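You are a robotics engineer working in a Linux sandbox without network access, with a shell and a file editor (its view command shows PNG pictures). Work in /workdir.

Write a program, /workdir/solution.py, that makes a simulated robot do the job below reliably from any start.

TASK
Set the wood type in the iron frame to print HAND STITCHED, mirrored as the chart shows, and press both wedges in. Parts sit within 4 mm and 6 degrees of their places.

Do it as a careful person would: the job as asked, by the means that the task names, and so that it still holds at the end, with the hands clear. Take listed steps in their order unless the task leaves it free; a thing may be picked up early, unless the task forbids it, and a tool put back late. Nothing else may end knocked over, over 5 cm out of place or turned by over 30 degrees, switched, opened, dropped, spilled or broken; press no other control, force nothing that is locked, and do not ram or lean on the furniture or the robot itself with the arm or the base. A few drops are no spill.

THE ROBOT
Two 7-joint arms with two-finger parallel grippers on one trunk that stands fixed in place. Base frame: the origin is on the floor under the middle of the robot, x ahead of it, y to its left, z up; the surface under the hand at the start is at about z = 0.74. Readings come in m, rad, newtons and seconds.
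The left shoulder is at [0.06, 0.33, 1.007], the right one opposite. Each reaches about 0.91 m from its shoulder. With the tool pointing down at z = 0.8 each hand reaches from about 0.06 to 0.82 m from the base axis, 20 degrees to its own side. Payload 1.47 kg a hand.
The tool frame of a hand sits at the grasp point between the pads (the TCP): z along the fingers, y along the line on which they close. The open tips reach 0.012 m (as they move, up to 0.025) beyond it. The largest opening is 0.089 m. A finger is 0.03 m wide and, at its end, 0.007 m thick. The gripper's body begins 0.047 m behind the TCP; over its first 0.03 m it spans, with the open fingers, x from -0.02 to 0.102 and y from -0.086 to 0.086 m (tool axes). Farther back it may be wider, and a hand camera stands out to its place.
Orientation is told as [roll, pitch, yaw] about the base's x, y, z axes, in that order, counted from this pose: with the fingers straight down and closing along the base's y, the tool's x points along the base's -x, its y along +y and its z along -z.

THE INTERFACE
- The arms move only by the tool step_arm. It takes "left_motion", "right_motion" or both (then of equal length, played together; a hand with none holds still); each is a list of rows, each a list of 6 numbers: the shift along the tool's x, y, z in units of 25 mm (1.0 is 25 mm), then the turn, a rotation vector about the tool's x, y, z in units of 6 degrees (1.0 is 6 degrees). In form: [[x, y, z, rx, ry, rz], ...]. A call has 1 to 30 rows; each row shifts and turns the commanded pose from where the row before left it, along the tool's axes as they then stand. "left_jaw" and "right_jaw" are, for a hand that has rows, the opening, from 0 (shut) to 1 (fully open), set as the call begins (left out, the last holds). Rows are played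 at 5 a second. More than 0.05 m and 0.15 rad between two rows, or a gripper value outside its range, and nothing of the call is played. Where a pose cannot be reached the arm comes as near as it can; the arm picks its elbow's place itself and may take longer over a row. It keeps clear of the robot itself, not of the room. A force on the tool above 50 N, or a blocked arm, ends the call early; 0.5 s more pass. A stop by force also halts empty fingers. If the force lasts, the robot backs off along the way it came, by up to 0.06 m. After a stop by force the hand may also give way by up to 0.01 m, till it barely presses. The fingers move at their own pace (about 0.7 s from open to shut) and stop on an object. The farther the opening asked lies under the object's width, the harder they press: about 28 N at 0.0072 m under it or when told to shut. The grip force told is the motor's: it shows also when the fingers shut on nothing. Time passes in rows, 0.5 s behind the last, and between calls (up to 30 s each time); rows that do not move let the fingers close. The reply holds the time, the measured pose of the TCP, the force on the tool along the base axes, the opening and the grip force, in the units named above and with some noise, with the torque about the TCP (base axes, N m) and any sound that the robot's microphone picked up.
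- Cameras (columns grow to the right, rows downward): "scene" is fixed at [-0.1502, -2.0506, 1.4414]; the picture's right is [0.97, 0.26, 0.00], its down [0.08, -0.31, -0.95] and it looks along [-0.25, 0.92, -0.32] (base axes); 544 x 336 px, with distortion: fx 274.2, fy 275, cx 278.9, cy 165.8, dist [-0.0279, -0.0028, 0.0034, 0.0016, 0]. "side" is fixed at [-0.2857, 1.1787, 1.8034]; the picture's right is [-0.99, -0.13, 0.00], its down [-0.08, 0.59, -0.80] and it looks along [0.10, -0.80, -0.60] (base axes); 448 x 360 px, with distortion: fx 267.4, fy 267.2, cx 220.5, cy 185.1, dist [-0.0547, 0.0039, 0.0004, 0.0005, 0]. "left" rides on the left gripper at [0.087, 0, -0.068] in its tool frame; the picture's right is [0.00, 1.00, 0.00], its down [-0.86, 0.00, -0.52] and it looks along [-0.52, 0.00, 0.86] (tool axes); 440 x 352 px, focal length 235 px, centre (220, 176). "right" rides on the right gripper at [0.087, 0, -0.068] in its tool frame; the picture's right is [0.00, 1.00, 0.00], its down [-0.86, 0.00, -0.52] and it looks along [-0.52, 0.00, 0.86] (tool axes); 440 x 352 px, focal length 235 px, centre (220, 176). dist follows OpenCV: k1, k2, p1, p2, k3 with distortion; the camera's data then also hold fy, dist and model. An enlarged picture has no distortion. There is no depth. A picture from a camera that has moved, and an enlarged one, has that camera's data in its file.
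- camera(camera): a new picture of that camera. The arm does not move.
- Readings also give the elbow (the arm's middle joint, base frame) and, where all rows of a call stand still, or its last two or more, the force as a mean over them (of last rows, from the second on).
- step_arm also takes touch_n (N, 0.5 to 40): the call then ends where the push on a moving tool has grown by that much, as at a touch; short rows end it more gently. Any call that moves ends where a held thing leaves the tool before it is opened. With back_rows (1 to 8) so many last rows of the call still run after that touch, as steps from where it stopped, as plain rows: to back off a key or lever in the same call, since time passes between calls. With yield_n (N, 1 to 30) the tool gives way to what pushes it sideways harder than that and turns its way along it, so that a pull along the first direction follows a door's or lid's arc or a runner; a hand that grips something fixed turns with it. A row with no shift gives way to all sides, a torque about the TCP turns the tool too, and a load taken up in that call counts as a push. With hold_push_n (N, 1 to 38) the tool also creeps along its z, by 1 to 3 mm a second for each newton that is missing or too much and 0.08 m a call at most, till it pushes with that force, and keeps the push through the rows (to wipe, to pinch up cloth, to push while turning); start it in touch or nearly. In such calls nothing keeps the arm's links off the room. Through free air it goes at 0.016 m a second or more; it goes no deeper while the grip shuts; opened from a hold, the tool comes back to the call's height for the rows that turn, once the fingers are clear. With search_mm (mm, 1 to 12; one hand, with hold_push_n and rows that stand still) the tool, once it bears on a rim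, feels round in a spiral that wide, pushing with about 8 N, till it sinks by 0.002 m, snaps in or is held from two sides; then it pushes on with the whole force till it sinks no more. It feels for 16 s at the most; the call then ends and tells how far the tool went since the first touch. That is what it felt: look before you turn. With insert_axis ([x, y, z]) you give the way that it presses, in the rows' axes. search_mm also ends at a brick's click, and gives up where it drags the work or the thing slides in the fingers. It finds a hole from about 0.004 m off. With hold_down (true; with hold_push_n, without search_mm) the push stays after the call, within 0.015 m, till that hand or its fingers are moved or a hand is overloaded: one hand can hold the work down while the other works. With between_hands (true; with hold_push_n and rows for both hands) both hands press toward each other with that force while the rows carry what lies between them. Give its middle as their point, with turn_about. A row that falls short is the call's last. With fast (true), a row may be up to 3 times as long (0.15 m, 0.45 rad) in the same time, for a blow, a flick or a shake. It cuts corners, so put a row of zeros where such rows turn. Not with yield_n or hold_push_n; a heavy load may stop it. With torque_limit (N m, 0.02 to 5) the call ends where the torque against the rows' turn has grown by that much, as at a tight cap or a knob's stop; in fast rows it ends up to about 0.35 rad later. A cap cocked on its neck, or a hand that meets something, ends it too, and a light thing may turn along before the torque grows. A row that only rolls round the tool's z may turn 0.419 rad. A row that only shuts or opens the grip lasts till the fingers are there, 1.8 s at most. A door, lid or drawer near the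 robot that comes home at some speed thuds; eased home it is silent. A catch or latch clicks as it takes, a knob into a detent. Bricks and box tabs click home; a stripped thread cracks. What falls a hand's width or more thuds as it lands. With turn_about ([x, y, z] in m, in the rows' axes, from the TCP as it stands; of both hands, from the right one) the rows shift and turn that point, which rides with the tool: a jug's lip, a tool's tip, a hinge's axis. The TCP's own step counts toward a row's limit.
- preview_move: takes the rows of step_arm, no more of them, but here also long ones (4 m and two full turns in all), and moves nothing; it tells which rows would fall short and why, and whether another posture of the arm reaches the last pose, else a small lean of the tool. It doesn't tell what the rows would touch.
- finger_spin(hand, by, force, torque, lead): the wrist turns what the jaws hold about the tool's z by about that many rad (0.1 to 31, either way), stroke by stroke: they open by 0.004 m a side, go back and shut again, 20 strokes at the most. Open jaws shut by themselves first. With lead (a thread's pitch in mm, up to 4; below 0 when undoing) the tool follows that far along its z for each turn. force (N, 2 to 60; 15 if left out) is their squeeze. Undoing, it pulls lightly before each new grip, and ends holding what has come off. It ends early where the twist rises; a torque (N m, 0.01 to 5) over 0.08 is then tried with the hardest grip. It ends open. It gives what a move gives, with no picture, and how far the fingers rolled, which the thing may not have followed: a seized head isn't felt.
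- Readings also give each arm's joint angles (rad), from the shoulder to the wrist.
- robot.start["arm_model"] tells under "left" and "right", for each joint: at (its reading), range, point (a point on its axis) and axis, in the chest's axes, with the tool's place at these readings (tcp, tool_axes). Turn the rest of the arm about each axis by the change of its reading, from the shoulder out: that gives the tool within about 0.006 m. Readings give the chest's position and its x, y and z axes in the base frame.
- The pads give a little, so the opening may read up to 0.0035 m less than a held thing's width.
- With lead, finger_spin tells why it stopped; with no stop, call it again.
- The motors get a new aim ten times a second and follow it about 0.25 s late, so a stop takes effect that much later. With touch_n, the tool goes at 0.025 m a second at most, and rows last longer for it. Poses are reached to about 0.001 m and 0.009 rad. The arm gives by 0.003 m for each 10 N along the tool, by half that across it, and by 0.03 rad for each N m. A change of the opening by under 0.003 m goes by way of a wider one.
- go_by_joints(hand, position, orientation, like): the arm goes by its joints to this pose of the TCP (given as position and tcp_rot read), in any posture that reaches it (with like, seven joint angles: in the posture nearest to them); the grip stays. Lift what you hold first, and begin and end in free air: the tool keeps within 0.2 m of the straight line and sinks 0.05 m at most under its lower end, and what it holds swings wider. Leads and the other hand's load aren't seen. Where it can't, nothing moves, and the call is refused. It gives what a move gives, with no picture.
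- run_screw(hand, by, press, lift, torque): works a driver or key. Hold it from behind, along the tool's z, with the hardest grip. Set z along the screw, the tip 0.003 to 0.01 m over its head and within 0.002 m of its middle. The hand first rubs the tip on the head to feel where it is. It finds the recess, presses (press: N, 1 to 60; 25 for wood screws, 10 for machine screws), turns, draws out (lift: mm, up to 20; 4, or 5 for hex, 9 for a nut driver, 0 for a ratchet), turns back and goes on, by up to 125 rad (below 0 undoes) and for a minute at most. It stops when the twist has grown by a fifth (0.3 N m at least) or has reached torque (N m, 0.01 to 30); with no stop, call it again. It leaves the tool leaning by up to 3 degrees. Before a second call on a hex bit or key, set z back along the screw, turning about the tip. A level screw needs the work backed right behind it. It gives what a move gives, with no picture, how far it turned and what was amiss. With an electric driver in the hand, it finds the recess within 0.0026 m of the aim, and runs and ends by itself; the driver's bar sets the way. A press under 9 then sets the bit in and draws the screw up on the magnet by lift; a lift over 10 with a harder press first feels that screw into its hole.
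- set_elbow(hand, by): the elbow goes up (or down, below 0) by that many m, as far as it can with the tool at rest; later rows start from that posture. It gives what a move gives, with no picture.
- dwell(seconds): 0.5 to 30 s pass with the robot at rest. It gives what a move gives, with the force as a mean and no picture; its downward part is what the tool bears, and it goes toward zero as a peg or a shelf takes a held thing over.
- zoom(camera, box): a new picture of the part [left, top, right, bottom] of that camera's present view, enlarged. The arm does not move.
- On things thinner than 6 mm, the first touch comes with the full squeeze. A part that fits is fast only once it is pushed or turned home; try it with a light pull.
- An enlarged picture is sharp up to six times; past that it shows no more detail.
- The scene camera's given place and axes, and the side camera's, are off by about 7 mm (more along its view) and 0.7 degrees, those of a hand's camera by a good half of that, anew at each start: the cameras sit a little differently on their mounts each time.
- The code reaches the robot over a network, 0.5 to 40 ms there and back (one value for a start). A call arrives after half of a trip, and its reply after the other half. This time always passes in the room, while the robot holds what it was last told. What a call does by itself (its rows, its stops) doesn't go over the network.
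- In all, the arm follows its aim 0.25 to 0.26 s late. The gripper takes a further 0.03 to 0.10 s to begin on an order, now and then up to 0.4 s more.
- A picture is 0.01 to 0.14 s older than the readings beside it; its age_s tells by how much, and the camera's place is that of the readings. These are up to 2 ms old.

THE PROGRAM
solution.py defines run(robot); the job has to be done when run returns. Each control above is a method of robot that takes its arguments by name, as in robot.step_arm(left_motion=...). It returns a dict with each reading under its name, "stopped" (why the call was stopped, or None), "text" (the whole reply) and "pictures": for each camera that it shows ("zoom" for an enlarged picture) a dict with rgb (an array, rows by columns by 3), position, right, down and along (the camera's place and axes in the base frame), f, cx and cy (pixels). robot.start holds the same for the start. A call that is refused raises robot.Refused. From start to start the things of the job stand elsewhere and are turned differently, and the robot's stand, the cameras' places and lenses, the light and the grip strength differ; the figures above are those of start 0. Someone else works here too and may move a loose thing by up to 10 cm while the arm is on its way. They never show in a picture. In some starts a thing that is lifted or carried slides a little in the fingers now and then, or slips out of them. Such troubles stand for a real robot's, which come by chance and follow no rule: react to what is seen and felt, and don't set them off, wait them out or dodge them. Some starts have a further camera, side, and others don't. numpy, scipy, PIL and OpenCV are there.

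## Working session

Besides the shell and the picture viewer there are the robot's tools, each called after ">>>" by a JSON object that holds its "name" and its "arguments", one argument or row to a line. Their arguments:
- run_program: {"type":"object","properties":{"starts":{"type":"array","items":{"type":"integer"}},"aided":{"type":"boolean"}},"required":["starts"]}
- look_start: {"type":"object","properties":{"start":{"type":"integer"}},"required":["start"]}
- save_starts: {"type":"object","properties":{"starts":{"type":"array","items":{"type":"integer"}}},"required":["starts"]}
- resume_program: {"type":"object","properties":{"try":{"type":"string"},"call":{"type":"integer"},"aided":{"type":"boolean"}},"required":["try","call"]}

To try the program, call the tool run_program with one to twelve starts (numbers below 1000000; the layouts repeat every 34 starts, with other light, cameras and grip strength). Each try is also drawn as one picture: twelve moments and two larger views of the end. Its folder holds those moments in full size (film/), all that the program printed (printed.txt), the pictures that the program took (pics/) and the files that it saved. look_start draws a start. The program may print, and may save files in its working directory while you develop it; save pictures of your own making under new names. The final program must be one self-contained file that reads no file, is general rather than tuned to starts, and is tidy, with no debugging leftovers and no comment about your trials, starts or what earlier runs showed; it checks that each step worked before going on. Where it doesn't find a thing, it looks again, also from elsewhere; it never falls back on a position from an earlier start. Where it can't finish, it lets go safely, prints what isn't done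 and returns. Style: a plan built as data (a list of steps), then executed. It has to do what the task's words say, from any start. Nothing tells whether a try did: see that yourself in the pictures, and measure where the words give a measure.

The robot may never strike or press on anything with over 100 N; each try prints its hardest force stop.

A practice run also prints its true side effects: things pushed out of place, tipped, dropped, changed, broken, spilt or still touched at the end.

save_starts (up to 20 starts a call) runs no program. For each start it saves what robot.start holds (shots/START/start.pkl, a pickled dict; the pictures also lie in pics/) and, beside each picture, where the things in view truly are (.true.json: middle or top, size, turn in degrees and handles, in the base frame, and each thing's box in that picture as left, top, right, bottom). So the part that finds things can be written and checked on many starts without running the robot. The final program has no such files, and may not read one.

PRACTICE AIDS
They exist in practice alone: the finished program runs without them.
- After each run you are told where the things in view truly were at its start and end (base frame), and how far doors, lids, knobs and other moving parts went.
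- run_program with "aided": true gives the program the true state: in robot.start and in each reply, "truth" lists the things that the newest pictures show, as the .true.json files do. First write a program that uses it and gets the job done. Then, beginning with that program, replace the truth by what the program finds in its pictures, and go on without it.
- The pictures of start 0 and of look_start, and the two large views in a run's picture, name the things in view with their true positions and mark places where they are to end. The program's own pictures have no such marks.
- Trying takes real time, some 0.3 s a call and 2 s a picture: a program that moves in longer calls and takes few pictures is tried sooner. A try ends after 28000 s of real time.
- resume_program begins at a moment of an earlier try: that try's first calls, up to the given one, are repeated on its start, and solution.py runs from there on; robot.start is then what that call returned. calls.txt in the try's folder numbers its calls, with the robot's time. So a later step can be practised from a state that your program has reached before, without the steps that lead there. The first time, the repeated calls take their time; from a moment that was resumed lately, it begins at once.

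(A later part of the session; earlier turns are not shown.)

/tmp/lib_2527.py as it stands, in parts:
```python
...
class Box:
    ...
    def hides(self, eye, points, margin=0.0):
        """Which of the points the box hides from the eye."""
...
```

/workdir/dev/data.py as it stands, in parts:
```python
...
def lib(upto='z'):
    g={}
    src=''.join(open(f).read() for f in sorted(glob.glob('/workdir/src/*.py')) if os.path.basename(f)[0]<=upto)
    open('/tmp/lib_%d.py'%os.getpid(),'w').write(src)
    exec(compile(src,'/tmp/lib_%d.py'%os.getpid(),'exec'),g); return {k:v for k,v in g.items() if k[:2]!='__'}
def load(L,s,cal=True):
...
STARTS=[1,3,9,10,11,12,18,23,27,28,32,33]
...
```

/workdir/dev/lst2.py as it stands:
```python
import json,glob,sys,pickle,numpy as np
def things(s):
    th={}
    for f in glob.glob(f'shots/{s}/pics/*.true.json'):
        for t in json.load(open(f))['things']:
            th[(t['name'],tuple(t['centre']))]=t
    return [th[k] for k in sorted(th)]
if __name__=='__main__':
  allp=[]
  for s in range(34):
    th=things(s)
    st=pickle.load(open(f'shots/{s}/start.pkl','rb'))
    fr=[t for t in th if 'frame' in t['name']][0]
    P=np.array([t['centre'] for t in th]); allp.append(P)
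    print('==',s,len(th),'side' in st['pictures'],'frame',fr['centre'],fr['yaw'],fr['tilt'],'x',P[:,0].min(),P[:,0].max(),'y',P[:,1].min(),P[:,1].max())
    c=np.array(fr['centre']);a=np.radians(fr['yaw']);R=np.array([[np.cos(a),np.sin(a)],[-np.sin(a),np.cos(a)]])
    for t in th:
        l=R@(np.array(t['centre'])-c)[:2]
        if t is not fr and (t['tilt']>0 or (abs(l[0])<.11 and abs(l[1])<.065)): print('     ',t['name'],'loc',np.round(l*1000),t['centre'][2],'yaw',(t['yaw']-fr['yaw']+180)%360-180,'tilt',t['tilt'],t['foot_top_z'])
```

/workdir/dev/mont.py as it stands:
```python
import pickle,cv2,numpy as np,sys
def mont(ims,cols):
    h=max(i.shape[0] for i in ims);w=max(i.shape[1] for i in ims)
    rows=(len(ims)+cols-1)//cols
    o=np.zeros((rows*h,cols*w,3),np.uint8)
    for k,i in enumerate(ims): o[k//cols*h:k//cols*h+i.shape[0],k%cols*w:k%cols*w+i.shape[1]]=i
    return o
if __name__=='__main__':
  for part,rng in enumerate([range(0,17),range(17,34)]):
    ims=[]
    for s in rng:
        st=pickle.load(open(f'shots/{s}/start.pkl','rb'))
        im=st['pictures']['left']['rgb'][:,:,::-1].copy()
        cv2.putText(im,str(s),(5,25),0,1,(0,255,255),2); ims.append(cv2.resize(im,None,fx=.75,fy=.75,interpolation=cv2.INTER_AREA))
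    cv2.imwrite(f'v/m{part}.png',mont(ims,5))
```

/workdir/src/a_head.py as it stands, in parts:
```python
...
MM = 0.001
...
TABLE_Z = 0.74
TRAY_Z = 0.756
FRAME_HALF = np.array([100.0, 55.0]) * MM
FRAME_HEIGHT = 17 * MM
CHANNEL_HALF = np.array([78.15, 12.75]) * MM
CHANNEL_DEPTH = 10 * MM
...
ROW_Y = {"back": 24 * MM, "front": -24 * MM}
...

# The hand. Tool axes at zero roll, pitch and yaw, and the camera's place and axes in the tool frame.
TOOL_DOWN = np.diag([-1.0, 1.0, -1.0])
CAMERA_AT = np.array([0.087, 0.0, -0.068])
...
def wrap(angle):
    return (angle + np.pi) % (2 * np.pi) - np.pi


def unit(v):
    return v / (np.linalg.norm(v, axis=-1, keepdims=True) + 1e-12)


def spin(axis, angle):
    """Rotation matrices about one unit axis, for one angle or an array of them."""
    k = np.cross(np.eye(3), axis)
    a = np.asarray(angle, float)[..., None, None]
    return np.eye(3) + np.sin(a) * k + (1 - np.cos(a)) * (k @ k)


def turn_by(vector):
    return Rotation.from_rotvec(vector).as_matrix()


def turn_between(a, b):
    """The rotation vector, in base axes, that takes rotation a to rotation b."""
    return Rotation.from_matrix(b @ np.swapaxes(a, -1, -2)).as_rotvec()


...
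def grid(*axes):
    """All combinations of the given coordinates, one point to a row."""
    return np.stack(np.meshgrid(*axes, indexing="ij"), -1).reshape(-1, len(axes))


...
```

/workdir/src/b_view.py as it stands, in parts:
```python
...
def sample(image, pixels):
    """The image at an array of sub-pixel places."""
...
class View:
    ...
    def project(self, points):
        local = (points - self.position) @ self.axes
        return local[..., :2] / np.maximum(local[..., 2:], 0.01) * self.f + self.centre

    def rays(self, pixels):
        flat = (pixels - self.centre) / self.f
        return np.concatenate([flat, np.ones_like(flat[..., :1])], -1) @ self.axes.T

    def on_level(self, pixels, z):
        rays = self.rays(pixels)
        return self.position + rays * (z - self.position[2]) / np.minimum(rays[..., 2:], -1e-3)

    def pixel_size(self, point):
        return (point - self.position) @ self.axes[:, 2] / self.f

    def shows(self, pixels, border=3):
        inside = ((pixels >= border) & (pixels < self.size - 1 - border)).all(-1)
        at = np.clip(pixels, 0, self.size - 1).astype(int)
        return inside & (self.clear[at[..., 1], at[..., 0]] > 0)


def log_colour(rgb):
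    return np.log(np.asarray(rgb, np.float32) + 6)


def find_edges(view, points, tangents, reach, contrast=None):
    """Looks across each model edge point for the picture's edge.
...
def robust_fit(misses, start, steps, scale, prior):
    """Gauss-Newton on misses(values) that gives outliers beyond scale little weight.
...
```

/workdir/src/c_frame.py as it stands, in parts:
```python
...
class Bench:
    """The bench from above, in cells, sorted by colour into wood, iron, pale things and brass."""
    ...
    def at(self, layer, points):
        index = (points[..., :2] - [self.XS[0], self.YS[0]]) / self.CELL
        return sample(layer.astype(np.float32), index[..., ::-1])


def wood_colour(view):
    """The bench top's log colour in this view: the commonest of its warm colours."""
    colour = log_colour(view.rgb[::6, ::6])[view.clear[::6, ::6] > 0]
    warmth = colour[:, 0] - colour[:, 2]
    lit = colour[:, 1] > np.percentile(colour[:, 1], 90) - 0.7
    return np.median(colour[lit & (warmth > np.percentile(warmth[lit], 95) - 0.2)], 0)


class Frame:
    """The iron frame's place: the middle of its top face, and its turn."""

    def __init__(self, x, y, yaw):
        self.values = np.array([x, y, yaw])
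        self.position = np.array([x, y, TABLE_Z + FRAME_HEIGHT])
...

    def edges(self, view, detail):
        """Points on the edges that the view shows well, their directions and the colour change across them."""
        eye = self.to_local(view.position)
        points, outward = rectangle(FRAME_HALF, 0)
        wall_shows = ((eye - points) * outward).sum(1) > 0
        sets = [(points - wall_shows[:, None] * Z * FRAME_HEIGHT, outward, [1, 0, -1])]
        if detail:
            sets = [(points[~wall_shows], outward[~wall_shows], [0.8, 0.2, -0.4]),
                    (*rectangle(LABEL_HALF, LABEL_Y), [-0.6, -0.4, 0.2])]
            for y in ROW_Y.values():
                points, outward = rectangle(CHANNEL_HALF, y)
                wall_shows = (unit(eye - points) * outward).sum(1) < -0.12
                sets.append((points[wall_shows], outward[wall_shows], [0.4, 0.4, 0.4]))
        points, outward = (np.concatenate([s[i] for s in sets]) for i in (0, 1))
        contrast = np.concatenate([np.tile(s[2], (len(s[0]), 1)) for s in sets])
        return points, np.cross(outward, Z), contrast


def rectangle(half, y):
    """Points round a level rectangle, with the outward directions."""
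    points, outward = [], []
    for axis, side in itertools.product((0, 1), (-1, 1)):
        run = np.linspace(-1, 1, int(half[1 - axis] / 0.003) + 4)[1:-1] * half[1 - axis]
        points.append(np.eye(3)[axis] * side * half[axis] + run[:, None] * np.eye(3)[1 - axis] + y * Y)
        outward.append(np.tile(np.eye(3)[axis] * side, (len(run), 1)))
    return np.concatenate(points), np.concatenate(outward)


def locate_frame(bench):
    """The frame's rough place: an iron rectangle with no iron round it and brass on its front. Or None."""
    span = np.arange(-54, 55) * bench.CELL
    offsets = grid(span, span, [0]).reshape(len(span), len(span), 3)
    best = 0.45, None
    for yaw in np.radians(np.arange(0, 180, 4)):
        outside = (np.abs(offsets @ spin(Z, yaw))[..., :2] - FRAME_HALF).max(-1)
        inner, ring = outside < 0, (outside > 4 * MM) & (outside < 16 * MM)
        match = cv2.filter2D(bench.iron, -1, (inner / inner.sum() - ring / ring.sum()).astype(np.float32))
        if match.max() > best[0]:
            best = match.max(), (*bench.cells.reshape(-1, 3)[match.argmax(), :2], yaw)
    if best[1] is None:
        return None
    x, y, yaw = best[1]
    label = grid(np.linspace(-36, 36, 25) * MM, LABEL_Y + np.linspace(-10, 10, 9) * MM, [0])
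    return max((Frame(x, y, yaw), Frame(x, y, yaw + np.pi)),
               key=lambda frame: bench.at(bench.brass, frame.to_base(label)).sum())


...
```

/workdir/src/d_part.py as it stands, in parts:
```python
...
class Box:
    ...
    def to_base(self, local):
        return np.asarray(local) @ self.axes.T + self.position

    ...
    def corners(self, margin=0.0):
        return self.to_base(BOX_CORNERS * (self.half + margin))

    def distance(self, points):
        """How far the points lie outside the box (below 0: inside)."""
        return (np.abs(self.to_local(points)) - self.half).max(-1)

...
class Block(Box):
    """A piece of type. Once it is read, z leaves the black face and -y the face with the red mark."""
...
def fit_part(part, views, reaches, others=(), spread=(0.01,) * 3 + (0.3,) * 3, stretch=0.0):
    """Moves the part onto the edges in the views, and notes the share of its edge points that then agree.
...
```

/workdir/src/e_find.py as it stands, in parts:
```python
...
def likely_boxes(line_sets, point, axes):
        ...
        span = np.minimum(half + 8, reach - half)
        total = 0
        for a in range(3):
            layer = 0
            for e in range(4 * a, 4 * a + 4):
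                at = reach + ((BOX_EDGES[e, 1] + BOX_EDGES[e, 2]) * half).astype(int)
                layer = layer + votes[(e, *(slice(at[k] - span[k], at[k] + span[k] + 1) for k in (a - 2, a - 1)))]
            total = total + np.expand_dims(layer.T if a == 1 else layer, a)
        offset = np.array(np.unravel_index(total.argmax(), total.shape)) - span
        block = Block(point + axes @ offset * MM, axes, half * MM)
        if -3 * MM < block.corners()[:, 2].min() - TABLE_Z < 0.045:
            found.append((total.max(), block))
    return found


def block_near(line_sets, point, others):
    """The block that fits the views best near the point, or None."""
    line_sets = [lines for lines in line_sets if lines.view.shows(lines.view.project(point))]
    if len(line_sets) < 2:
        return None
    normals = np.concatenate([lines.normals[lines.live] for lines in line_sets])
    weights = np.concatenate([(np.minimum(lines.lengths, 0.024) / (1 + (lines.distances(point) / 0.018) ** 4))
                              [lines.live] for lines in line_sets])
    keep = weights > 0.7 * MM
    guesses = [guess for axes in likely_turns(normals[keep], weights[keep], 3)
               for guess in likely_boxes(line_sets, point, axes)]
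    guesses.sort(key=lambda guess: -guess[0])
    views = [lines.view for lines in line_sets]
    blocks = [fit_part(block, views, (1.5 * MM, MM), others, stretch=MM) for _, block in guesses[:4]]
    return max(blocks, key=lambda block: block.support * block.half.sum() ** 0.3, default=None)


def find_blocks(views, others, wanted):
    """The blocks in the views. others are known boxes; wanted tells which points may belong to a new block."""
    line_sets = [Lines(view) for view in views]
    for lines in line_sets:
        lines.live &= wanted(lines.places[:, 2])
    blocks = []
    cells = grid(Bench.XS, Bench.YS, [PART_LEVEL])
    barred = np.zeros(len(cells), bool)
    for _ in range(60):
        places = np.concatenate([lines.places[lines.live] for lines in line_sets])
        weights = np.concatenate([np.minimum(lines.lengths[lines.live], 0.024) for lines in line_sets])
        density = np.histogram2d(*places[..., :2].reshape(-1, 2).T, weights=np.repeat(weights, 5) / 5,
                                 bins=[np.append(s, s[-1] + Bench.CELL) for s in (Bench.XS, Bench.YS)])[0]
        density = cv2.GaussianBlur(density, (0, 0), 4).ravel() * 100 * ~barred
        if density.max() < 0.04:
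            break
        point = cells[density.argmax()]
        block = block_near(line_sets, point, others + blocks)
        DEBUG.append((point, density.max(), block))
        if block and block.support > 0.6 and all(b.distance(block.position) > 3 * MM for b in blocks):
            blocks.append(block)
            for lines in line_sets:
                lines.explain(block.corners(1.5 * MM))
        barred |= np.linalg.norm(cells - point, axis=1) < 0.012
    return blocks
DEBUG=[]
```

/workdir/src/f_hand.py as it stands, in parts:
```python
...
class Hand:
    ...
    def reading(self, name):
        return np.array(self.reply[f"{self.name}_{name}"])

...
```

View /workdir/v/a.png

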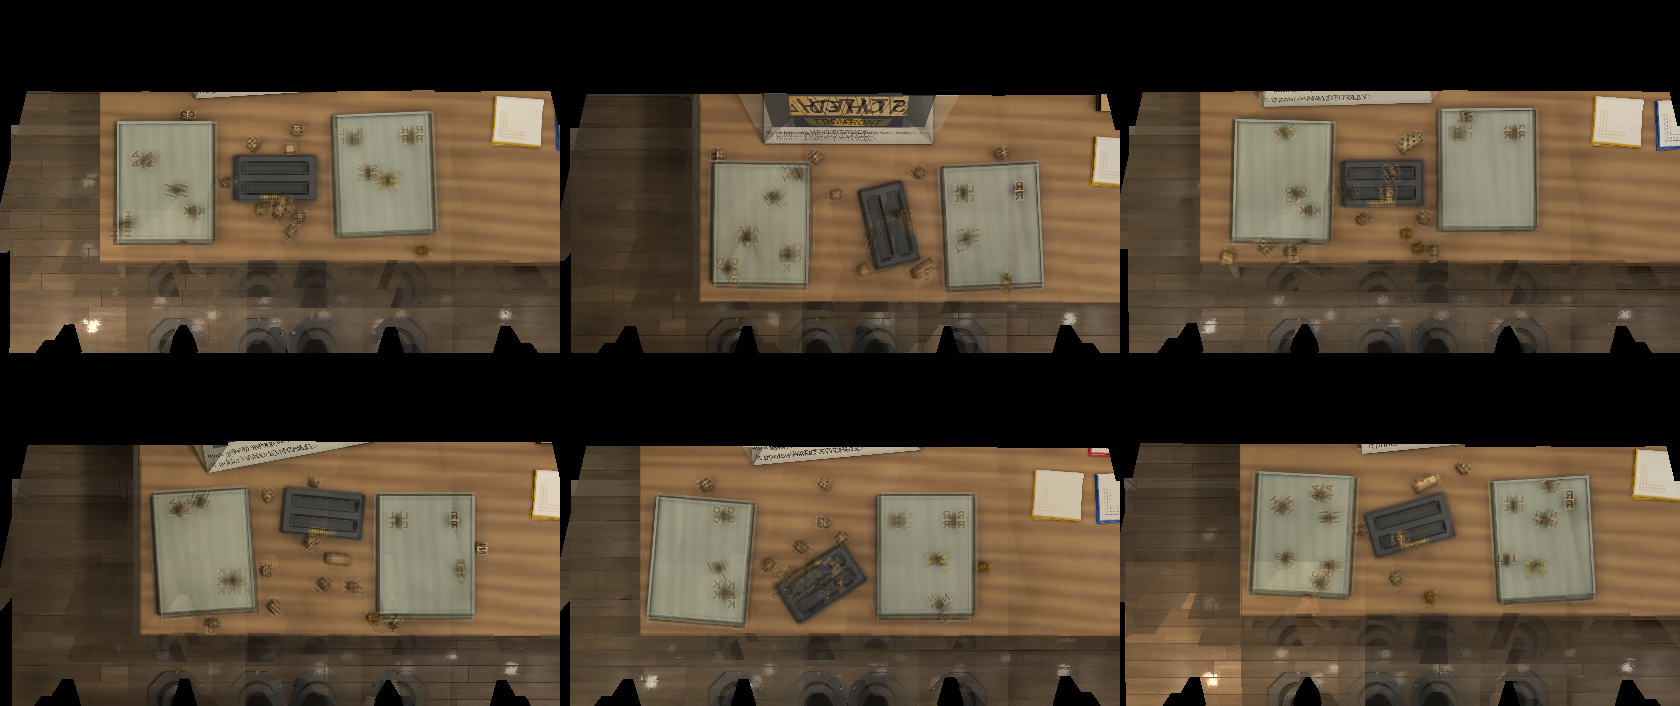

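View /workdir/v/b.png

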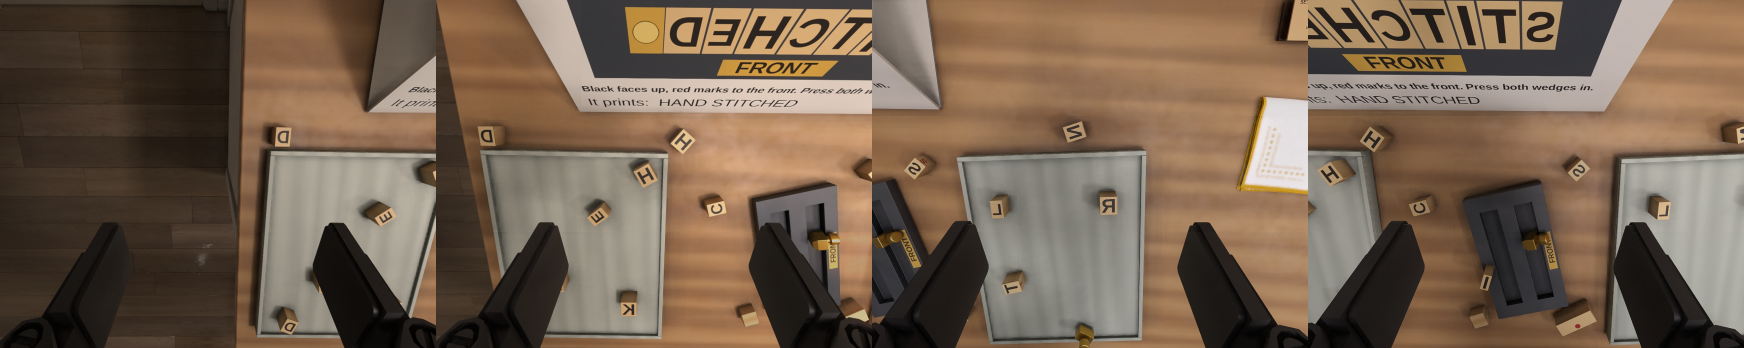

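```bash
cd /workdir && OMP_NUM_THREADS=1 python - <<'E'
import sys,time; sys.path.insert(0,'dev')
from data import *
L=lib(); globals().update(L)
def match_rect(bench,layer,half,yaws):
    n=int(np.hypot(*half)/bench.CELL)+8
    span=np.arange(-n,n+1)*bench.CELL; offsets=grid(span,span,[0]).reshape(len(span),len(span),3); best=(-9,)
    for yaw in yaws:
        outside=(np.abs(offsets@spin(Z,yaw))[...,:2]-half).max(-1)
        inner,ring=(outside<0)&(outside>-.03),(outside>4*MM)&(outside<16*MM)
        m=cv2.filter2D(layer,-1,(inner/inner.sum()-ring/ring.sum()).astype(np.float32))
        if m.max()>best[0]: best=(m.max(),*bench.cells.reshape(-1,3)[m.argmax(),:2],yaw)
    return best
for s in (1,3,27,33):
    vs,m=load(L,s); sv=[v for v in vs if v.kind=='survey']; B=Bench(sv,.758); lay=B.pale.astype(np.float32)
    for k in range(2):
        t=time.time(); sc,x,y,yaw=match_rect(B,lay,np.array([.15,.12]),np.radians(np.arange(-90,90,3)))
        b=Block([x,y,.75],spin(Z,yaw),[.15,.12,.01]); lay[b.distance(B.cells)<.005]=0
        fit_part(b,sv,[.004,.003,.002,.001],spread=(.01,.01,.001,0,0,.1),stretch=.002)
        print(s,'%.1f %.2f'%(time.time()-t,sc),(b.position-[x,y,.75])*1e3,b.half*2e3,np.degrees(yaw),np.degrees(turn_between(spin(Z,yaw),b.axes)),b.support)
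vs,m=load(L,3); far=[v for v in vs if v.kind=='survey' and v.position[0]>.7]
k=1/.33
def plane(v,a,b):
    r=v.rays(np.array([a,b])*k); n=unit(np.cross(*r)); return n
n1=plane(far[0],(368,111),(436,58)); n2=plane(far[1],(580-436,111),(503-436,0))
d=unit(np.cross(n1,n2)); print(d,np.degrees(np.arcsin(abs(d[2]))), far[1].on_level(np.array([144,111.])*k,.74),far[3].on_level(np.array([1604-1308,111.])*k,.74))
E
```

```text
1 0.6 0.92 [ 0.59 -1.71  1.84] [299.48 239.64  18.25] 0.0 [ 0. -0.  0.] 0.986562150055991
1 0.6 0.92 [-0.02  1.6   2.03] [299.94 240.18  18.06] 3.0000000000000004 [-0.   -0.   -0.79] 0.9336143308746049
3 0.7 0.88 [0.84 1.78 1.66] [299.88 239.49  18.36] 3.0000000000000004 [ 0.   -0.   -0.32] 0.9067475360121304
3 0.6 0.84 [-0.28  1.71  1.78] [299.77 239.84  18.73] 0.0 [-0.    0.   -0.85] 0.9074529074529074
27 0.6 0.93 [-0.26  0.58  2.21] [299.42 239.6   18.04] 0.0 [ 0.   -0.   -0.02] 0.9136460554371002
27 0.6 0.84 [-1.41  0.13  1.24] [299.41 239.62  19.05] 3.0000000000000004 [-0.   -0.    0.39] 0.9411177644710579
33 0.6 0.90 [-0.77  0.41  1.96] [299.8  239.49  17.89] 0.0 [-0.  0.  0.] 0.8313473877176902
33 0.6 0.89 [0.19 0.93 2.34] [299.92 239.72  17.5 ] -6.000000000000001 [-0.   -0.    1.27] 0.9096385542168675
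[0.45 0.02 0.89] 63.30069835485935 [0.74 0.21 0.74] [ 0.74 -0.21  0.74]
```

```bash
cd /workdir && OMP_NUM_THREADS=1 python - <<'E'
import sys,time; sys.path.insert(0,'dev')
from data import *
L=lib(); globals().update(L)
vs,m=load(L,3); far=[v for v in vs if v.kind=='survey' and v.position[0]>.7]
a,b=far[1],far[3]
for deg in (50,55,58,61,64,67,70):
    t=np.radians(deg); g=grid(np.linspace(.03,.12,60),np.linspace(-.07,.07,90)); P=np.c_[.74+g[:,0]*np.cos(t),g[:,1],.74+g[:,0]*np.sin(t)]
    best=0
    for dx in np.arange(-.01,.0101,.001):
        Q=P+[dx,0,0]; pa,pb=a.project(Q),b.project(Q); ok=a.shows(pa)&b.shows(pb)
        c=np.corrcoef(sample(a.rgb,pa)[ok,0],sample(b.rgb,pb)[ok,0])[0,1]
        if c>best: best,bx=c,dx
    print(deg,'%.3f %.3f'%(best,bx))
E
```

```text
50 0.518 -0.009
55 0.639 -0.010
58 0.771 -0.004
61 0.909 -0.000
64 0.783 0.005
67 0.737 0.005
70 0.721 0.008
```

```bash
cd /workdir && cat > dev/t_glyph.py <<'E'
import sys,time; sys.path.insert(0,'dev')
from data import *
L=lib(); globals().update(L)
tops={};fronts={};sizes={}
for s in STARTS:
    vs,m=load(L,s); T=[x for x in things(s) if 'block' in x['name'] and x['tilt']==0]
    items=[(x['name'].split()[-2].upper(),x['centre'],np.radians(x['yaw']),np.array(x['size'])/2) for x in T]
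    for p,a,h in pickle.load(open(f'data/{s}.blocks','rb')):
        if abs(p[2]-.768)<.001 and min(np.linalg.norm(p-x['centre']) for x in things(s))>.02 and abs(h[0]-.012)<.0005:
            nm='K' if p[1]>0 else 'L' if h[1]<.009 else 'R'
            items.append((nm,p,np.arctan2(a[1,0],a[0,0])-np.pi/2,h[[1,0,2]]))
    for nm,c,yaw,h in items:
        b=Block(c,spin(Z,yaw),h); fit_part(b,vs,[.0015,.001,.0008],spread=(.01,.01,.01,0,0,.1),stretch=.0005)
        if b.support<.8: continue
        sizes.setdefault(nm,[]).append(b.half*2e3)
        W=30 if nm=='SPRIG' else 12
        g=grid(np.arange(12,-12,-.125)-.0625,np.arange(-W,W,.125)+.0625).reshape(192,-1,2)*MM
        for store,P,n in ((tops,np.dstack([g[...,1],g[...,0],g[...,0]*0+b.half[2]]),Z),(fronts,np.dstack([g[...,1],g[...,0]*0-b.half[1],g[...,0]]),-Y)):
            for v in vs:
                if unit(v.position-b.position)@b.axes@n>.45 and v.shows(v.project(b.corners(.002))).all():
                    im=sample(v.rgb,v.project(b.to_base(P))).astype(np.float32)
                    store.setdefault(nm,[]).append(im/np.percentile(im[30:-30,60:-60,0],85)*200)
for k in sizes: print(k,len(sizes[k]),np.median(sizes[k],0))
T={k:np.median(v,0) for k,v in tops.items()}; F={k:np.median(v,0) for k,v in fronts.items()}
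pickle.dump((T,F),open('data/glyphs.pkl','wb'))
ks=[k for k in sorted(T) if k!='SPRIG']; u=lambda a:a.clip(0,255).astype(np.uint8)[:,:,::-1]
rows=[np.hstack([u(D.get(k,T[k]*0)) for k in kk]) for kk in (ks[:6],ks[6:]) for D in (T,F)]+[np.hstack([u(T['SPRIG']),u(F['SPRIG'])])]
cv2.imwrite('v/a.png',mont(rows,1))
E
OMP_NUM_THREADS=1 python dev/t_glyph.py
```

```text
A 10 [20.16 23.84 22.73]
D 18 [18.69 23.85 22.85]
H 17 [20.86 23.87 22.81]
I 10 [11.38 23.8  22.73]
N 8 [19.37 23.79 22.85]
S 7 [16.63 23.81 22.7 ]
T 15 [17.34 23.76 22.73]
L 13 [14.77 23.7  22.79]
C 6 [18.01 23.82 22.9 ]
E 7 [15.86 23.72 22.68]
K 7 [22.39 23.72 22.7 ]
R 7 [21.65 23.78 22.71]
SPRIG 7 [58.24 24.01 22.63]
```

View /workdir/v/a.png

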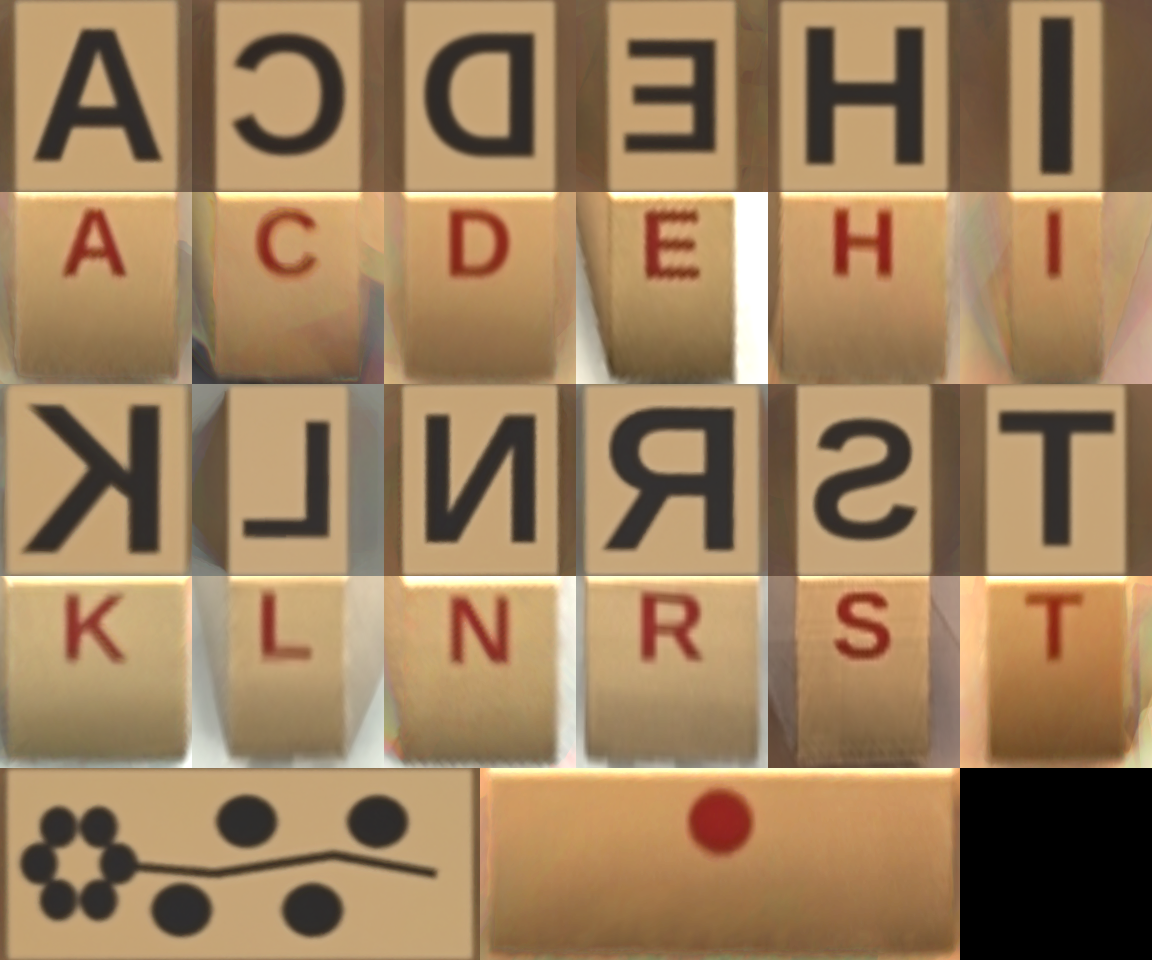

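```bash
cd /workdir && python - <<'E'
s=open('src/a_head.py').read()
s=s.replace('''TRAY_Z = 0.756
''','''TRAY_HALF = np.array([150.0, 120.0]) * MM
TRAY_FLOOR, TRAY_HEIGHT, TRAY_RIM = 16 * MM, 21 * MM, 6 * MM
CHART_HALF_WIDTH, CHART_SLOPE = 0.2125, np.radians(62)
''')
s=s.replace('''
# The hand. Tool''','''
# Each piece's width (mm). K, L and R are spare letters, which stay where they are.
WIDTH = {"A": 20.4, "C": 18.2, "D": 18.9, "E": 16.1, "H": 21.1, "I": 11.6, "K": 22.6, "L": 15.0, "N": 19.6,
         "R": 21.8, "S": 16.8, "T": 17.5, "sprig": 58.3, "wedge": 16.0}
BODY, TYPE_HEIGHT = 24 * MM, 23 * MM

# Each letter's height on the black face (mm), and its strokes in hundredths of that height.
LETTERS = {
    "A": (16.5, [[-39, -42, 0, 42, 39, -42], [-24, -19, 24, -19]]),
    "C": (15.4, [[36, 24, 22, 39, 0, 42, -24, 34, -36, 12, -36, -12, -24, -34, 0, -42, 22, -39, 37, -22]]),
    "D": (15.5, [[-34, -42, -34, 42, 0, 42, 24, 32, 35, 10, 35, -10, 24, -32, 0, -42, -34, -42]]),
    "E": (14.1, [[32, 42, -31, 42, -31, -42, 33, -42], [-31, 1, 28, 1]]),
    "H": (17.1, [[-33, -42, -33, 42], [33, -42, 33, 42], [-33, 0, 33, 0]]),
    "I": (19.6, [[0, -42, 0, 42]]),
    "K": (18.5, [[-36, -42, -36, 42], [-36, -10, 28, 42], [-10, 8, 34, -42]]),
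    "L": (14.5, [[-27, 42, -27, -42, 29, -42]]),
    "N": (16.1, [[-34, -42, -34, 42, 34, -42, 34, 42]]),
    "R": (17.7, [[-36, -42, -36, 42, 12, 42, 31, 32, 31, 8, 12, -3, -36, -3], [6, -3, 35, -42]]),
    "S": (15.5, [[29, 26, 16, 40, -10, 41, -28, 30, -27, 12, 27, -10, 31, -28, 14, -41, -14, -41, -33, -25]]),
    "T": (16.9, [[-35, 42, 35, 42], [0, 42, 0, -42]])}
# The sprig's leaves and petals (x, y, radius) and its stem, in mm.
SPRIG_DOTS = ([(0.9, 5.4, 3.5), (17.2, 5.4, 3.5), (-7.2, -5.8, 3.5), (9.1, -5.8, 3.5)]
              + [(-20.1 + 5.1 * np.cos(a), 5.2 * np.sin(a), 2.4) for a in np.radians(range(0, 360, 60))])
SPRIG_STEM = [-13, -0.3, -3, -1.2, 11.6, 1.1, 24.5, -1.3]

# The hand. Tool''')
d=open('src/d_part.py').read()
i,j=d.index('BOX_CORNERS ='),d.index('class Block(Box)')
box=d[i:j]; d=d[:i]+d[j:]
i,j=d.index('    def edges(self, view)'),d.index('def fit_part')
edges=d[i:j]; d=d[:i]+'\n'+d[j:]
s+=box.rstrip('\n')+'\n\n'+edges
open('src/a_head.py','w').write(s); open('src/d_part.py','w').write(d)

c=open('src/c_frame.py').read()
c=c.replace('''        return sample(layer.astype(np.float32), index[..., ::-1])
''','''        return sample(layer.astype(np.float32), index[..., ::-1])

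    def match(self, layer, half, yaws, band=0.03):
        """Where a rectangle's border best shows in the layer, with nothing round it: score, x, y, yaw."""
        count = int(np.hypot(*half) / self.CELL) + 8
        span = np.arange(-count, count + 1) * self.CELL
        offsets = grid(span, span, [0]).reshape(len(span), len(span), 3)
        found = []
        for yaw in np.radians(yaws):
            outside = (np.abs(offsets @ spin(Z, yaw))[..., :2] - half).max(-1)
            inner, ring = (outside < 0) & (outside > -band), (outside > 4 * MM) & (outside < 16 * MM)
            kernel = (inner / inner.sum() - ring / ring.sum()).astype(np.float32)
            scores = cv2.filter2D(layer.astype(np.float32), -1, kernel, borderType=cv2.BORDER_CONSTANT)
            found.append((scores.max(), *self.cells.reshape(-1, 3)[scores.argmax(), :2], yaw))
        return max(found)
''')
i,j=c.index('    span = np.arange(-54'),c.index('    label = grid(')
c=c[:i]+'''    score, x, y, yaw = bench.match(bench.iron, FRAME_HALF, range(0, 180, 4), band=0.06)
    if score < 0.45:
        return None
'''+c[j:]
c=c.replace('''    def edges(self, view, detail):''','''    def boxes(self):
        """The frame as solid boxes: the plate under the channels, the three rails and the two ends."""
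        (x, y), (inner_x, inner_y), row = FRAME_HALF, CHANNEL_HALF, ROW_Y["back"]
        spans = [(-x, x, -y, y, -CHANNEL_DEPTH), (-x, x, inner_y - row, row - inner_y, 0),
                 (-x, x, row + inner_y, y, 0), (-x, x, -y, -row - inner_y, 0),
                 (inner_x, x, -y, y, 0), (-x, -inner_x, -y, y, 0)]
        return [box_between(self, [x0, y0, -FRAME_HEIGHT], [x1, y1, top]) for x0, x1, y0, y1, top in spans]

    def edges(self, view, detail):''')
c=c.replace('''def rectangle(half, y):''','''def box_between(holder, low, high):
    """The box between two corners, which are given in the holder's axes."""
    return Box(holder.to_base(np.add(low, high) / 2), holder.axes, np.subtract(high, low) / 2)


def rectangle(half, y):''')
open('src/c_frame.py','w').write(c)
E
cat > src/d_part.py <<'E'
# ---------------------------------------------------------------- the pieces of type

# The 24 ways to lay a box's axes onto themselves, and its six faces as (right, up, outward).
BOX_SWAPS = np.round(Rotation.create_group("O").as_matrix())
BOX_FACES = np.array([[np.eye(3)[a - 2] * s, np.eye(3)[a - 1], np.eye(3)[a] * s] for a in range(3) for s in (1, -1)])
INK_CELL = 0.5 * MM


def size_of(name):
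    return np.array([WIDTH[name] * MM, BODY, TYPE_HEIGHT])


def draw_marks(name):
    """The ink on a piece's black face and on its front face, as pictures 128 cells wide, read from outside."""
    def pixels(places):
        return np.round((np.reshape(places, (-1, 2)) * [8, -8] + 255.5) * 8).astype(np.int32)

    black, red = np.zeros((2, 512, 512), np.uint8)
    if name == "sprig":
        for x, y, radius in SPRIG_DOTS:
            cv2.circle(black, pixels([x, y])[0].tolist(), int(radius * 64), 255, -1, shift=3)
        cv2.polylines(black, [pixels(SPRIG_STEM)], False, 255, 8, shift=3)
        cv2.circle(red, pixels([0, 4.9])[0].tolist(), 4 * 64, 255, -1, shift=3)
    else:
        height, strokes = LETTERS[name]
        for stroke in strokes:
            stroke = np.reshape(stroke, (-1, 2)) / 100
            cv2.polylines(black, [pixels(stroke * [-height, height])], False, 255, int(1.5 * height), shift=3)
            cv2.polylines(red, [pixels(stroke * 8.3 + [0, 5.1])], False, 255, 13, shift=3)
    return [cv2.GaussianBlur(cv2.resize(ink, (128, 128), interpolation=cv2.INTER_AREA) / np.float32(255), (0, 0), 1.0)
            for ink in (black, red)]


MARKS = {name: draw_marks(name) for name in [*LETTERS, "sprig"]}


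class Block(Box):
    """A piece of type. Once it is read, z leaves the black face and -y the face with the red mark."""

    name = None
    lead = 0.0
    likeness = 0.0

    def skin(self):
        """Points along all the edges."""
        run = np.linspace(-1, 1, 13)[:, None, None]
        return self.to_base(((BOX_EDGES[:, 1] + BOX_EDGES[:, 2] + run * BOX_EDGES[:, 0]) * self.half).reshape(-1, 3))

    def boxes(self):
        return [self]

    def ink(self, face, views, others):
        """The black and the red ink on one face, and how well each of its cells is seen."""
        right, up, outward = face
        columns, rows = (int((np.abs(axis) @ self.half - MM) / INK_CELL) for axis in (right, up))
        across, down = ((np.arange(-n, n) + 0.5) * INK_CELL for n in (min(columns, 64), min(rows, 64)))
        points = self.to_base(outward * self.half + across[:, None] * right - down[:, None, None] * up)
        middle = self.to_base(outward * self.half)
        ink = np.zeros((2, *points.shape[:2]), np.float32)
        total, seen = np.zeros_like(ink)
        for view in views:
            facing = unit(view.position - middle) @ self.axes @ outward
            if facing < 0.2:
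                continue
            pixels = view.project(points)
            shown = view.shows(pixels)
            for box in others:
                shown &= ~box.hides(view.position, points, 0.3 * MM)
            if shown.mean() < 0.3:
                continue
            red, green, _ = np.moveaxis(cv2.GaussianBlur(log_colour(sample(view.rgb, pixels)), (0, 0), 0.7), -1, 0)
            black = cv2.morphologyEx(red, cv2.MORPH_BLACKHAT, np.ones((17, 17), np.uint8))
            black *= black > 0.2
            warmth = red - green - np.median((red - green)[shown])
            redness = np.clip((warmth - 0.08) / 0.45, 0, 1)
            grain = max(view.pixel_size(middle), 0.35 * MM) / facing
            quality = shown * np.clip((2.6 * MM - grain) / (1.6 * MM), 0, 1)
            ink += quality ** 3 * np.array([np.clip(black / 0.9, 0, 1) * (1 - redness), redness])
            total += quality ** 3
            seen = np.maximum(seen, quality)
        return ink / (total + 1e-6), seen

    def read(self, views, others):
        """Names the piece and sets its axes and size by the marks on its faces.

        likeness is how much ink (square mm) that explains, lead how much better it is than the next reading.
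        """
        near = [box for box in others if box.distance(self.position) < 0.05]
        gains = {}
        for face in BOX_FACES:
            ink, seen = self.ink(face, views, near)
            for quarter in range(4):
                up = np.round(turn_by(face[2] * -quarter * np.pi / 2) @ face[1])
                turned, weight = np.rot90(ink, quarter, (1, 2)), np.rot90(seen, quarter)
                window = tuple(slice(64 - n // 2, 64 + n // 2) for n in weight.shape)
                for name, marks in MARKS.items():
                    gains[name, *face[2], *up] = [
                        (weight * mark[window] * (2 * layer - mark[window])).sum() * (INK_CELL / MM) ** 2
                        for layer, mark in zip(turned, marks)]
        readings = []
        for name, (i, swap) in itertools.product(MARKS, enumerate(BOX_SWAPS)):
            _, back, top = swap.T
            gain = gains[name, *top, *back][0] + 2 * gains[name, *-back, *top][1]
            misfit = np.abs(np.abs(swap.T) @ self.half * 2 - size_of(name)) / MM
            readings.append((gain - 6 * np.maximum(misfit - 0.5, 0).sum(), gain, name, i))
        (best, self.likeness, self.name, i), (second, *_) = sorted(readings, reverse=True)[:2]
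        self.lead = best - second
        self.axes = self.axes @ BOX_SWAPS[i]
        half = size_of(self.name) / 2
        self.position = self.to_base((np.abs(BOX_SWAPS[i].T) @ self.half - half) * np.round(self.axes[2]))
        self.half = half
        return self


def fit_part(part, views, reaches, others=(), spread=(0.01,) * 3 + (0.3,) * 3, stretch=0.0):
    """Moves the part onto the edges in the views, and notes as its support how well they then bear it out.

    spread is how far it may shift along and turn about its own axes, stretch how far its size may change.
    """
    def misses(values):
        axes = part.axes @ turn_by(values[3:6])
        position = part.to_base(values[:3])
        return np.concatenate([((view.project(points * (part.half + values[6:]) @ axes.T + position) - found)
                                * normals).sum(1) * view.pixel_size(position)
                               for view, points, found, normals, _ in marks])

    views = [view for view in views if view.shows(view.project(part.corners())).any()]
    near = [box for box in others if box.distance(part.position) < 0.05]
    prior = np.zeros(9), np.concatenate([spread, [stretch] * 3]) + 1e-7
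    for reach in reaches:
        marks, tried = [], 0
        for view in views:
            points, tangents = part.edges(view)
            places = part.to_base(points * part.half)
            shown = view.shows(view.project(places))
            for box in near:
                shown &= ~box.hides(view.position, places, -MM)
            found, normals, strength = find_edges(view, places, tangents @ part.axes.T, reach)
            good = shown & (strength > 0.025)
            marks.append((view, points[good], found[good], normals[good], np.minimum(strength[good] / 0.07, 1)))
            tried += shown.sum()
        if sum(len(mark[1]) for mark in marks) < 12:
            part.support = 0.0
            break
        values, left = robust_fit(misses, np.zeros(9), 6, reach / 2.5, prior)
        part.position, part.axes = part.to_base(values[:3]), part.axes @ turn_by(values[3:6])
        part.half = part.half + values[6:]
        part.support = np.concatenate([mark[4] for mark in marks]) @ np.exp(-(left / (0.45 * MM)) ** 2) / tried
    return part


def rests(part, others, slack):
    """Whether the part stands on something without sinking into anything."""
    skin = part.skin()
    gaps = np.array([[box.distance(skin - Z * drop).min() for drop in (0, slack)]
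                     for box in others if box.distance(part.position) < 0.05] + [[1, 1]])
    return gaps[:, 0].min() > -slack and (gaps[:, 1] < np.minimum(0, gaps[:, 0] - slack / 4)).any()


E
python - <<'E'
s=open('/workdir/src/e_find.py').read()
s=s.replace('''        offset = np.array(np.unravel_index(total.argmax(), total.shape)) - span
        block = Block(point + axes @ offset * MM, axes, half * MM)
        if -3 * MM < block.corners()[:, 2].min() - TABLE_Z < 0.045:
            found.append((total.max(), block))
''','''        rise = sum(np.ix_(*[np.arange(-n, n + 1) * up for n, up in zip(span, axes[2])]))
        foot = point[2] + (rise - np.abs(axes[2]) @ half) * MM - TABLE_Z
        total *= (foot > -3 * MM) * np.where(foot < 0.02, 1, 0.8)
        offset = np.array(np.unravel_index(total.argmax(), total.shape)) - span
        found.append((total.max(), Block(point + axes @ offset * MM, axes, half * MM)))
''')
i,j=s.index('    guesses.sort('),s.index('def find_blocks')
s=s[:i]+'''    guesses.sort(key=lambda guess: -guess[0])
    views = [lines.view for lines in line_sets]
    near = [box for box in others if box.distance(point) < 0.07]
    resting = (block for _, block in guesses if rests(block, near, 3.5 * MM))
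    blocks = [fit_part(block, views, (1.5 * MM, MM), near, stretch=MM) for block in itertools.islice(resting, 5)]
    blocks = sorted((block for block in blocks if block.support > 0.35), key=lambda block: -block.support)
    blocks = [fit_part(block.read(views, near), views, (1.2 * MM, 0.8 * MM), near) for block in blocks[:3]]
    return max((block for block in blocks if rests(block, near, 2 * MM)), key=credit, default=None)


def credit(block):
    return block.support + min(block.likeness, 90) / 300


'''+s[j:]
s=s.replace("block.support > 0.6 and all(b.distance(block.position) > 3 * MM for b in blocks)","credit(block) > 0.5")
open('/workdir/src/e_find.py','w').write(s)
E
cat > src/e_scene.py <<'E'
# ---------------------------------------------------------------- the scene

def locate_trays(bench, views):
    """The trays as whole boxes."""
    pale = bench.pale.copy()
    trays = []
    for _ in range(2):
        score, x, y, yaw = bench.match(pale, TRAY_HALF, range(-90, 90, 3))
        if score > 0.55:
            tray = Box([x, y, TABLE_Z + TRAY_HEIGHT / 2], spin(Z, yaw), [*TRAY_HALF, TRAY_HEIGHT / 2])
            trays.append(fit_part(tray, views, (4 * MM, 2 * MM, MM), spread=(0.01, 0.01, 0, 0, 0, 0.1)))
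            pale[tray.distance(bench.cells) < 5 * MM] = 0
    return trays


def tray_boxes(tray):
    """A tray as solid boxes: its floor and its four rims."""
    x, y, z = tray.half
    rims = [([-x, -y], [x, TRAY_RIM - y]), ([-x, y - TRAY_RIM], [x, y]),
            ([-x, -y], [TRAY_RIM - x, y]), ([x - TRAY_RIM, -y], [x, y])]
    return ([box_between(tray, [-x, -y, -z], [x, y, TRAY_FLOOR - z])]
            + [box_between(tray, [*low, -z], [*high, z]) for low, high in rims])


def locate_chart(bench, trays):
    """The leaning chart as a solid box, found by its white foot; None where that is out of sight."""
    pale = bench.pale * (bench.seen > 0)
    for tray in trays:
        pale[tray.distance(bench.cells + Z * 0.01) < 0.025] = 0
    span = np.arange(-90, 91) * bench.CELL
    offsets = grid(span, span, [0]).reshape(len(span), len(span), 3)
    found = []
    for yaw in np.radians(range(-40, 41, 2)):
        behind, aside, _ = np.moveaxis(offsets @ spin(Z, yaw), -1, 0)
        kernel = (np.abs(aside) < CHART_HALF_WIDTH) * (np.abs(behind) < 0.012) * np.sign(behind)
        scores = cv2.filter2D(pale.astype(np.float32), -1, (kernel / (kernel > 0).sum()).astype(np.float32),
                              borderType=cv2.BORDER_CONSTANT) * (bench.cells[..., 0] > 0.55)
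        found.append((scores.max(), *bench.cells.reshape(-1, 3)[scores.argmax(), :2], yaw))
    score, x, y, yaw = max(found)
    if score < 0.45:
        return None
    foot = Box([x, y, TABLE_Z], spin(Z, yaw) @ spin(Y, -CHART_SLOPE), np.zeros(3))
    side = CHART_HALF_WIDTH + 0.01 + (1 - score) * 0.2
    return box_between(foot, [-0.01, -side, -0.2], [0.32, side, 0])


class Scene:
    """What stands on the bench, as far as it has been seen."""

    def __init__(self, frame, trays, chart):
        self.frame, self.trays, self.chart = frame, trays, chart
        self.parts = []

    def fixtures(self):
        table = Box([0.6, 0, TABLE_Z - 0.2], np.eye(3), [1, 1.5, 0.2])
        return ([table] + self.frame.boxes() + [box for tray in self.trays for box in tray_boxes(tray)]
                + [self.chart] * (self.chart is not None))

    def boxes(self, but=None):
        return self.fixtures() + [box for part in self.parts if part is not but for box in part.boxes()]


E
cat > dev/t_find.py <<'E'
import sys,time; sys.path.insert(0,'dev')
from data import *
L=lib(); globals().update(L)
ims=[]
for s in [int(a) for a in sys.argv[1:]] or STARTS:
    vs,mounts=load(L,s); t=time.time(); DEBUG.clear()
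    fr=Frame(*pickle.load(open(f'data/{s}.pkl.cal','rb'))[1])
    sv=[v for v in vs if v.kind=='survey']
    trays=locate_trays(Bench(sv,.758),sv); chart=locate_chart(Bench(sv,.74),trays); sc=Scene(fr,trays,chart); t1=time.time()
    bl=find_blocks(sv,sc.fixtures(),lambda p:np.ones(len(p),bool) if chart is None else chart.distance(p)>0)
    T=[x for x in things(s) if 'block' in x['name']]
    print('==',s,'%.1f %.1f s'%(t1-t,time.time()-t1),len(bl),'tries',len(DEBUG),len(trays),chart and (chart.to_base([-.155,0,.1]),chart.half[1].round(2)))
    for x in T:
        d=[np.linalg.norm(b.position-x['centre']) for b in bl]; b=bl[int(np.argmin(d))]
        tilt=np.degrees(np.arccos(np.clip(b.axes[2,2],-1,1))); yaw=np.degrees(np.arctan2(b.axes[1,0],b.axes[0,0]))
        ok=min(d)<.002 and b.name.lower()==x['name'].split()[-2] and abs(tilt-x['tilt'])<3 and (x['tilt']>0 or abs(wrap(np.radians(yaw-x['yaw'])))<.04)
        if not ok or b.lead<8 or len(sys.argv)==2: print('  ','ok ' if ok else 'BAD',x['name'],x['centre'],x['tilt'],x['yaw'],'d %.1f'%(min(d)*1e3),b.name,'%.0f %.0f sup %.2f like %.0f lead %.0f'%(tilt,yaw,b.support,b.likeness,b.lead))
    for b in bl:
        if min(np.linalg.norm(b.position-x['centre']) for x in T)>.003 and not (b.name in 'KLR' and b.lead>20): print('   extra',b.position*1e3,b.name,'sup %.2f like %.0f lead %.0f'%(b.support,b.likeness,b.lead))
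    print('   least',np.sort([credit(b) for b in bl])[:3],'best rejected',np.sort([credit(b) for _,_,b in DEBUG if b and b not in bl])[-2:],'least density %.2f'%min(d for _,d,b in DEBUG if b in bl))
    pickle.dump([(b.position,b.axes,b.half,b.name) for b in bl],open(f'data/{s}.blocks2','wb'))
E
python --version; OMP_NUM_THREADS=1 python dev/t_find.py 11
```

```text
Python 3.13.15
== 11 1.9 10.0 s 20 tries 60 2 (array([0.84, 0.05, 0.74]), np.float64(0.28))
   ok  letter a block [0.764, 0.365, 0.752] 0 -32.0 d 0.5 A 1 -32 sup 0.74 like 115 lead 91
   ok  letter c block [0.652, 0.081, 0.769] 0 11.0 d 0.4 C 0 11 sup 0.85 like 85 lead 38
   ok  letter d block [0.58, 0.0, 0.769] 0 -120.0 d 0.8 D 0 -120 sup 0.80 like 92 lead 31
   ok  letter d block [0.628, 0.211, 0.768] 0 31.0 d 0.6 D 0 32 sup 0.68 like 101 lead 35
   BAD letter e block [0.471, 0.153, 0.748] 90 -113.0 d 0.8 L 91 -42 sup 0.65 like 18 lead 6
   ok  letter h block [0.619, 0.3, 0.768] 0 150.0 d 0.5 H 0 151 sup 0.74 like 134 lead 39
   BAD letter h block [0.623, -0.041, 0.769] 0 42.0 d 0.7 H 0 -138 sup 0.85 like 46 lead 0
   ok  letter i block [0.526, 0.089, 0.746] 90 -156.0 d 0.7 I 89 -156 sup 0.65 like 19 lead 11
   ok  letter n block [0.628, 0.027, 0.764] 33 -115.0 d 0.8 N 32 -116 sup 0.85 like 137 lead 26
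   ok  letter s block [0.527, 0.147, 0.752] 0 111.0 d 0.6 S 0 110 sup 0.63 like 50 lead 29
   ok  letter t block [0.511, 0.058, 0.752] 0 104.0 d 0.5 T 1 104 sup 0.70 like 80 lead 50
   ok  letter t block [0.666, -0.099, 0.752] 0 -28.0 d 0.7 T 0 -28 sup 0.79 like 74 lead 59
   ok  sprig block [0.726, 0.041, 0.752] 0 2.0 d 0.4 sprig 0 2 sup 0.85 like 360 lead 360
   extra [558.86  12.2  767.98] I sup 0.54 like -3 lead 8
   extra [558.96  48.06 768.52] I sup 0.54 like 0 lead 7
   extra [ 728.83 -630.87  771.9 ] sprig sup 0.55 like 0 lead 0
   least [0.52 0.54 0.54] best rejected [0.37 0.37] least density 0.04
```

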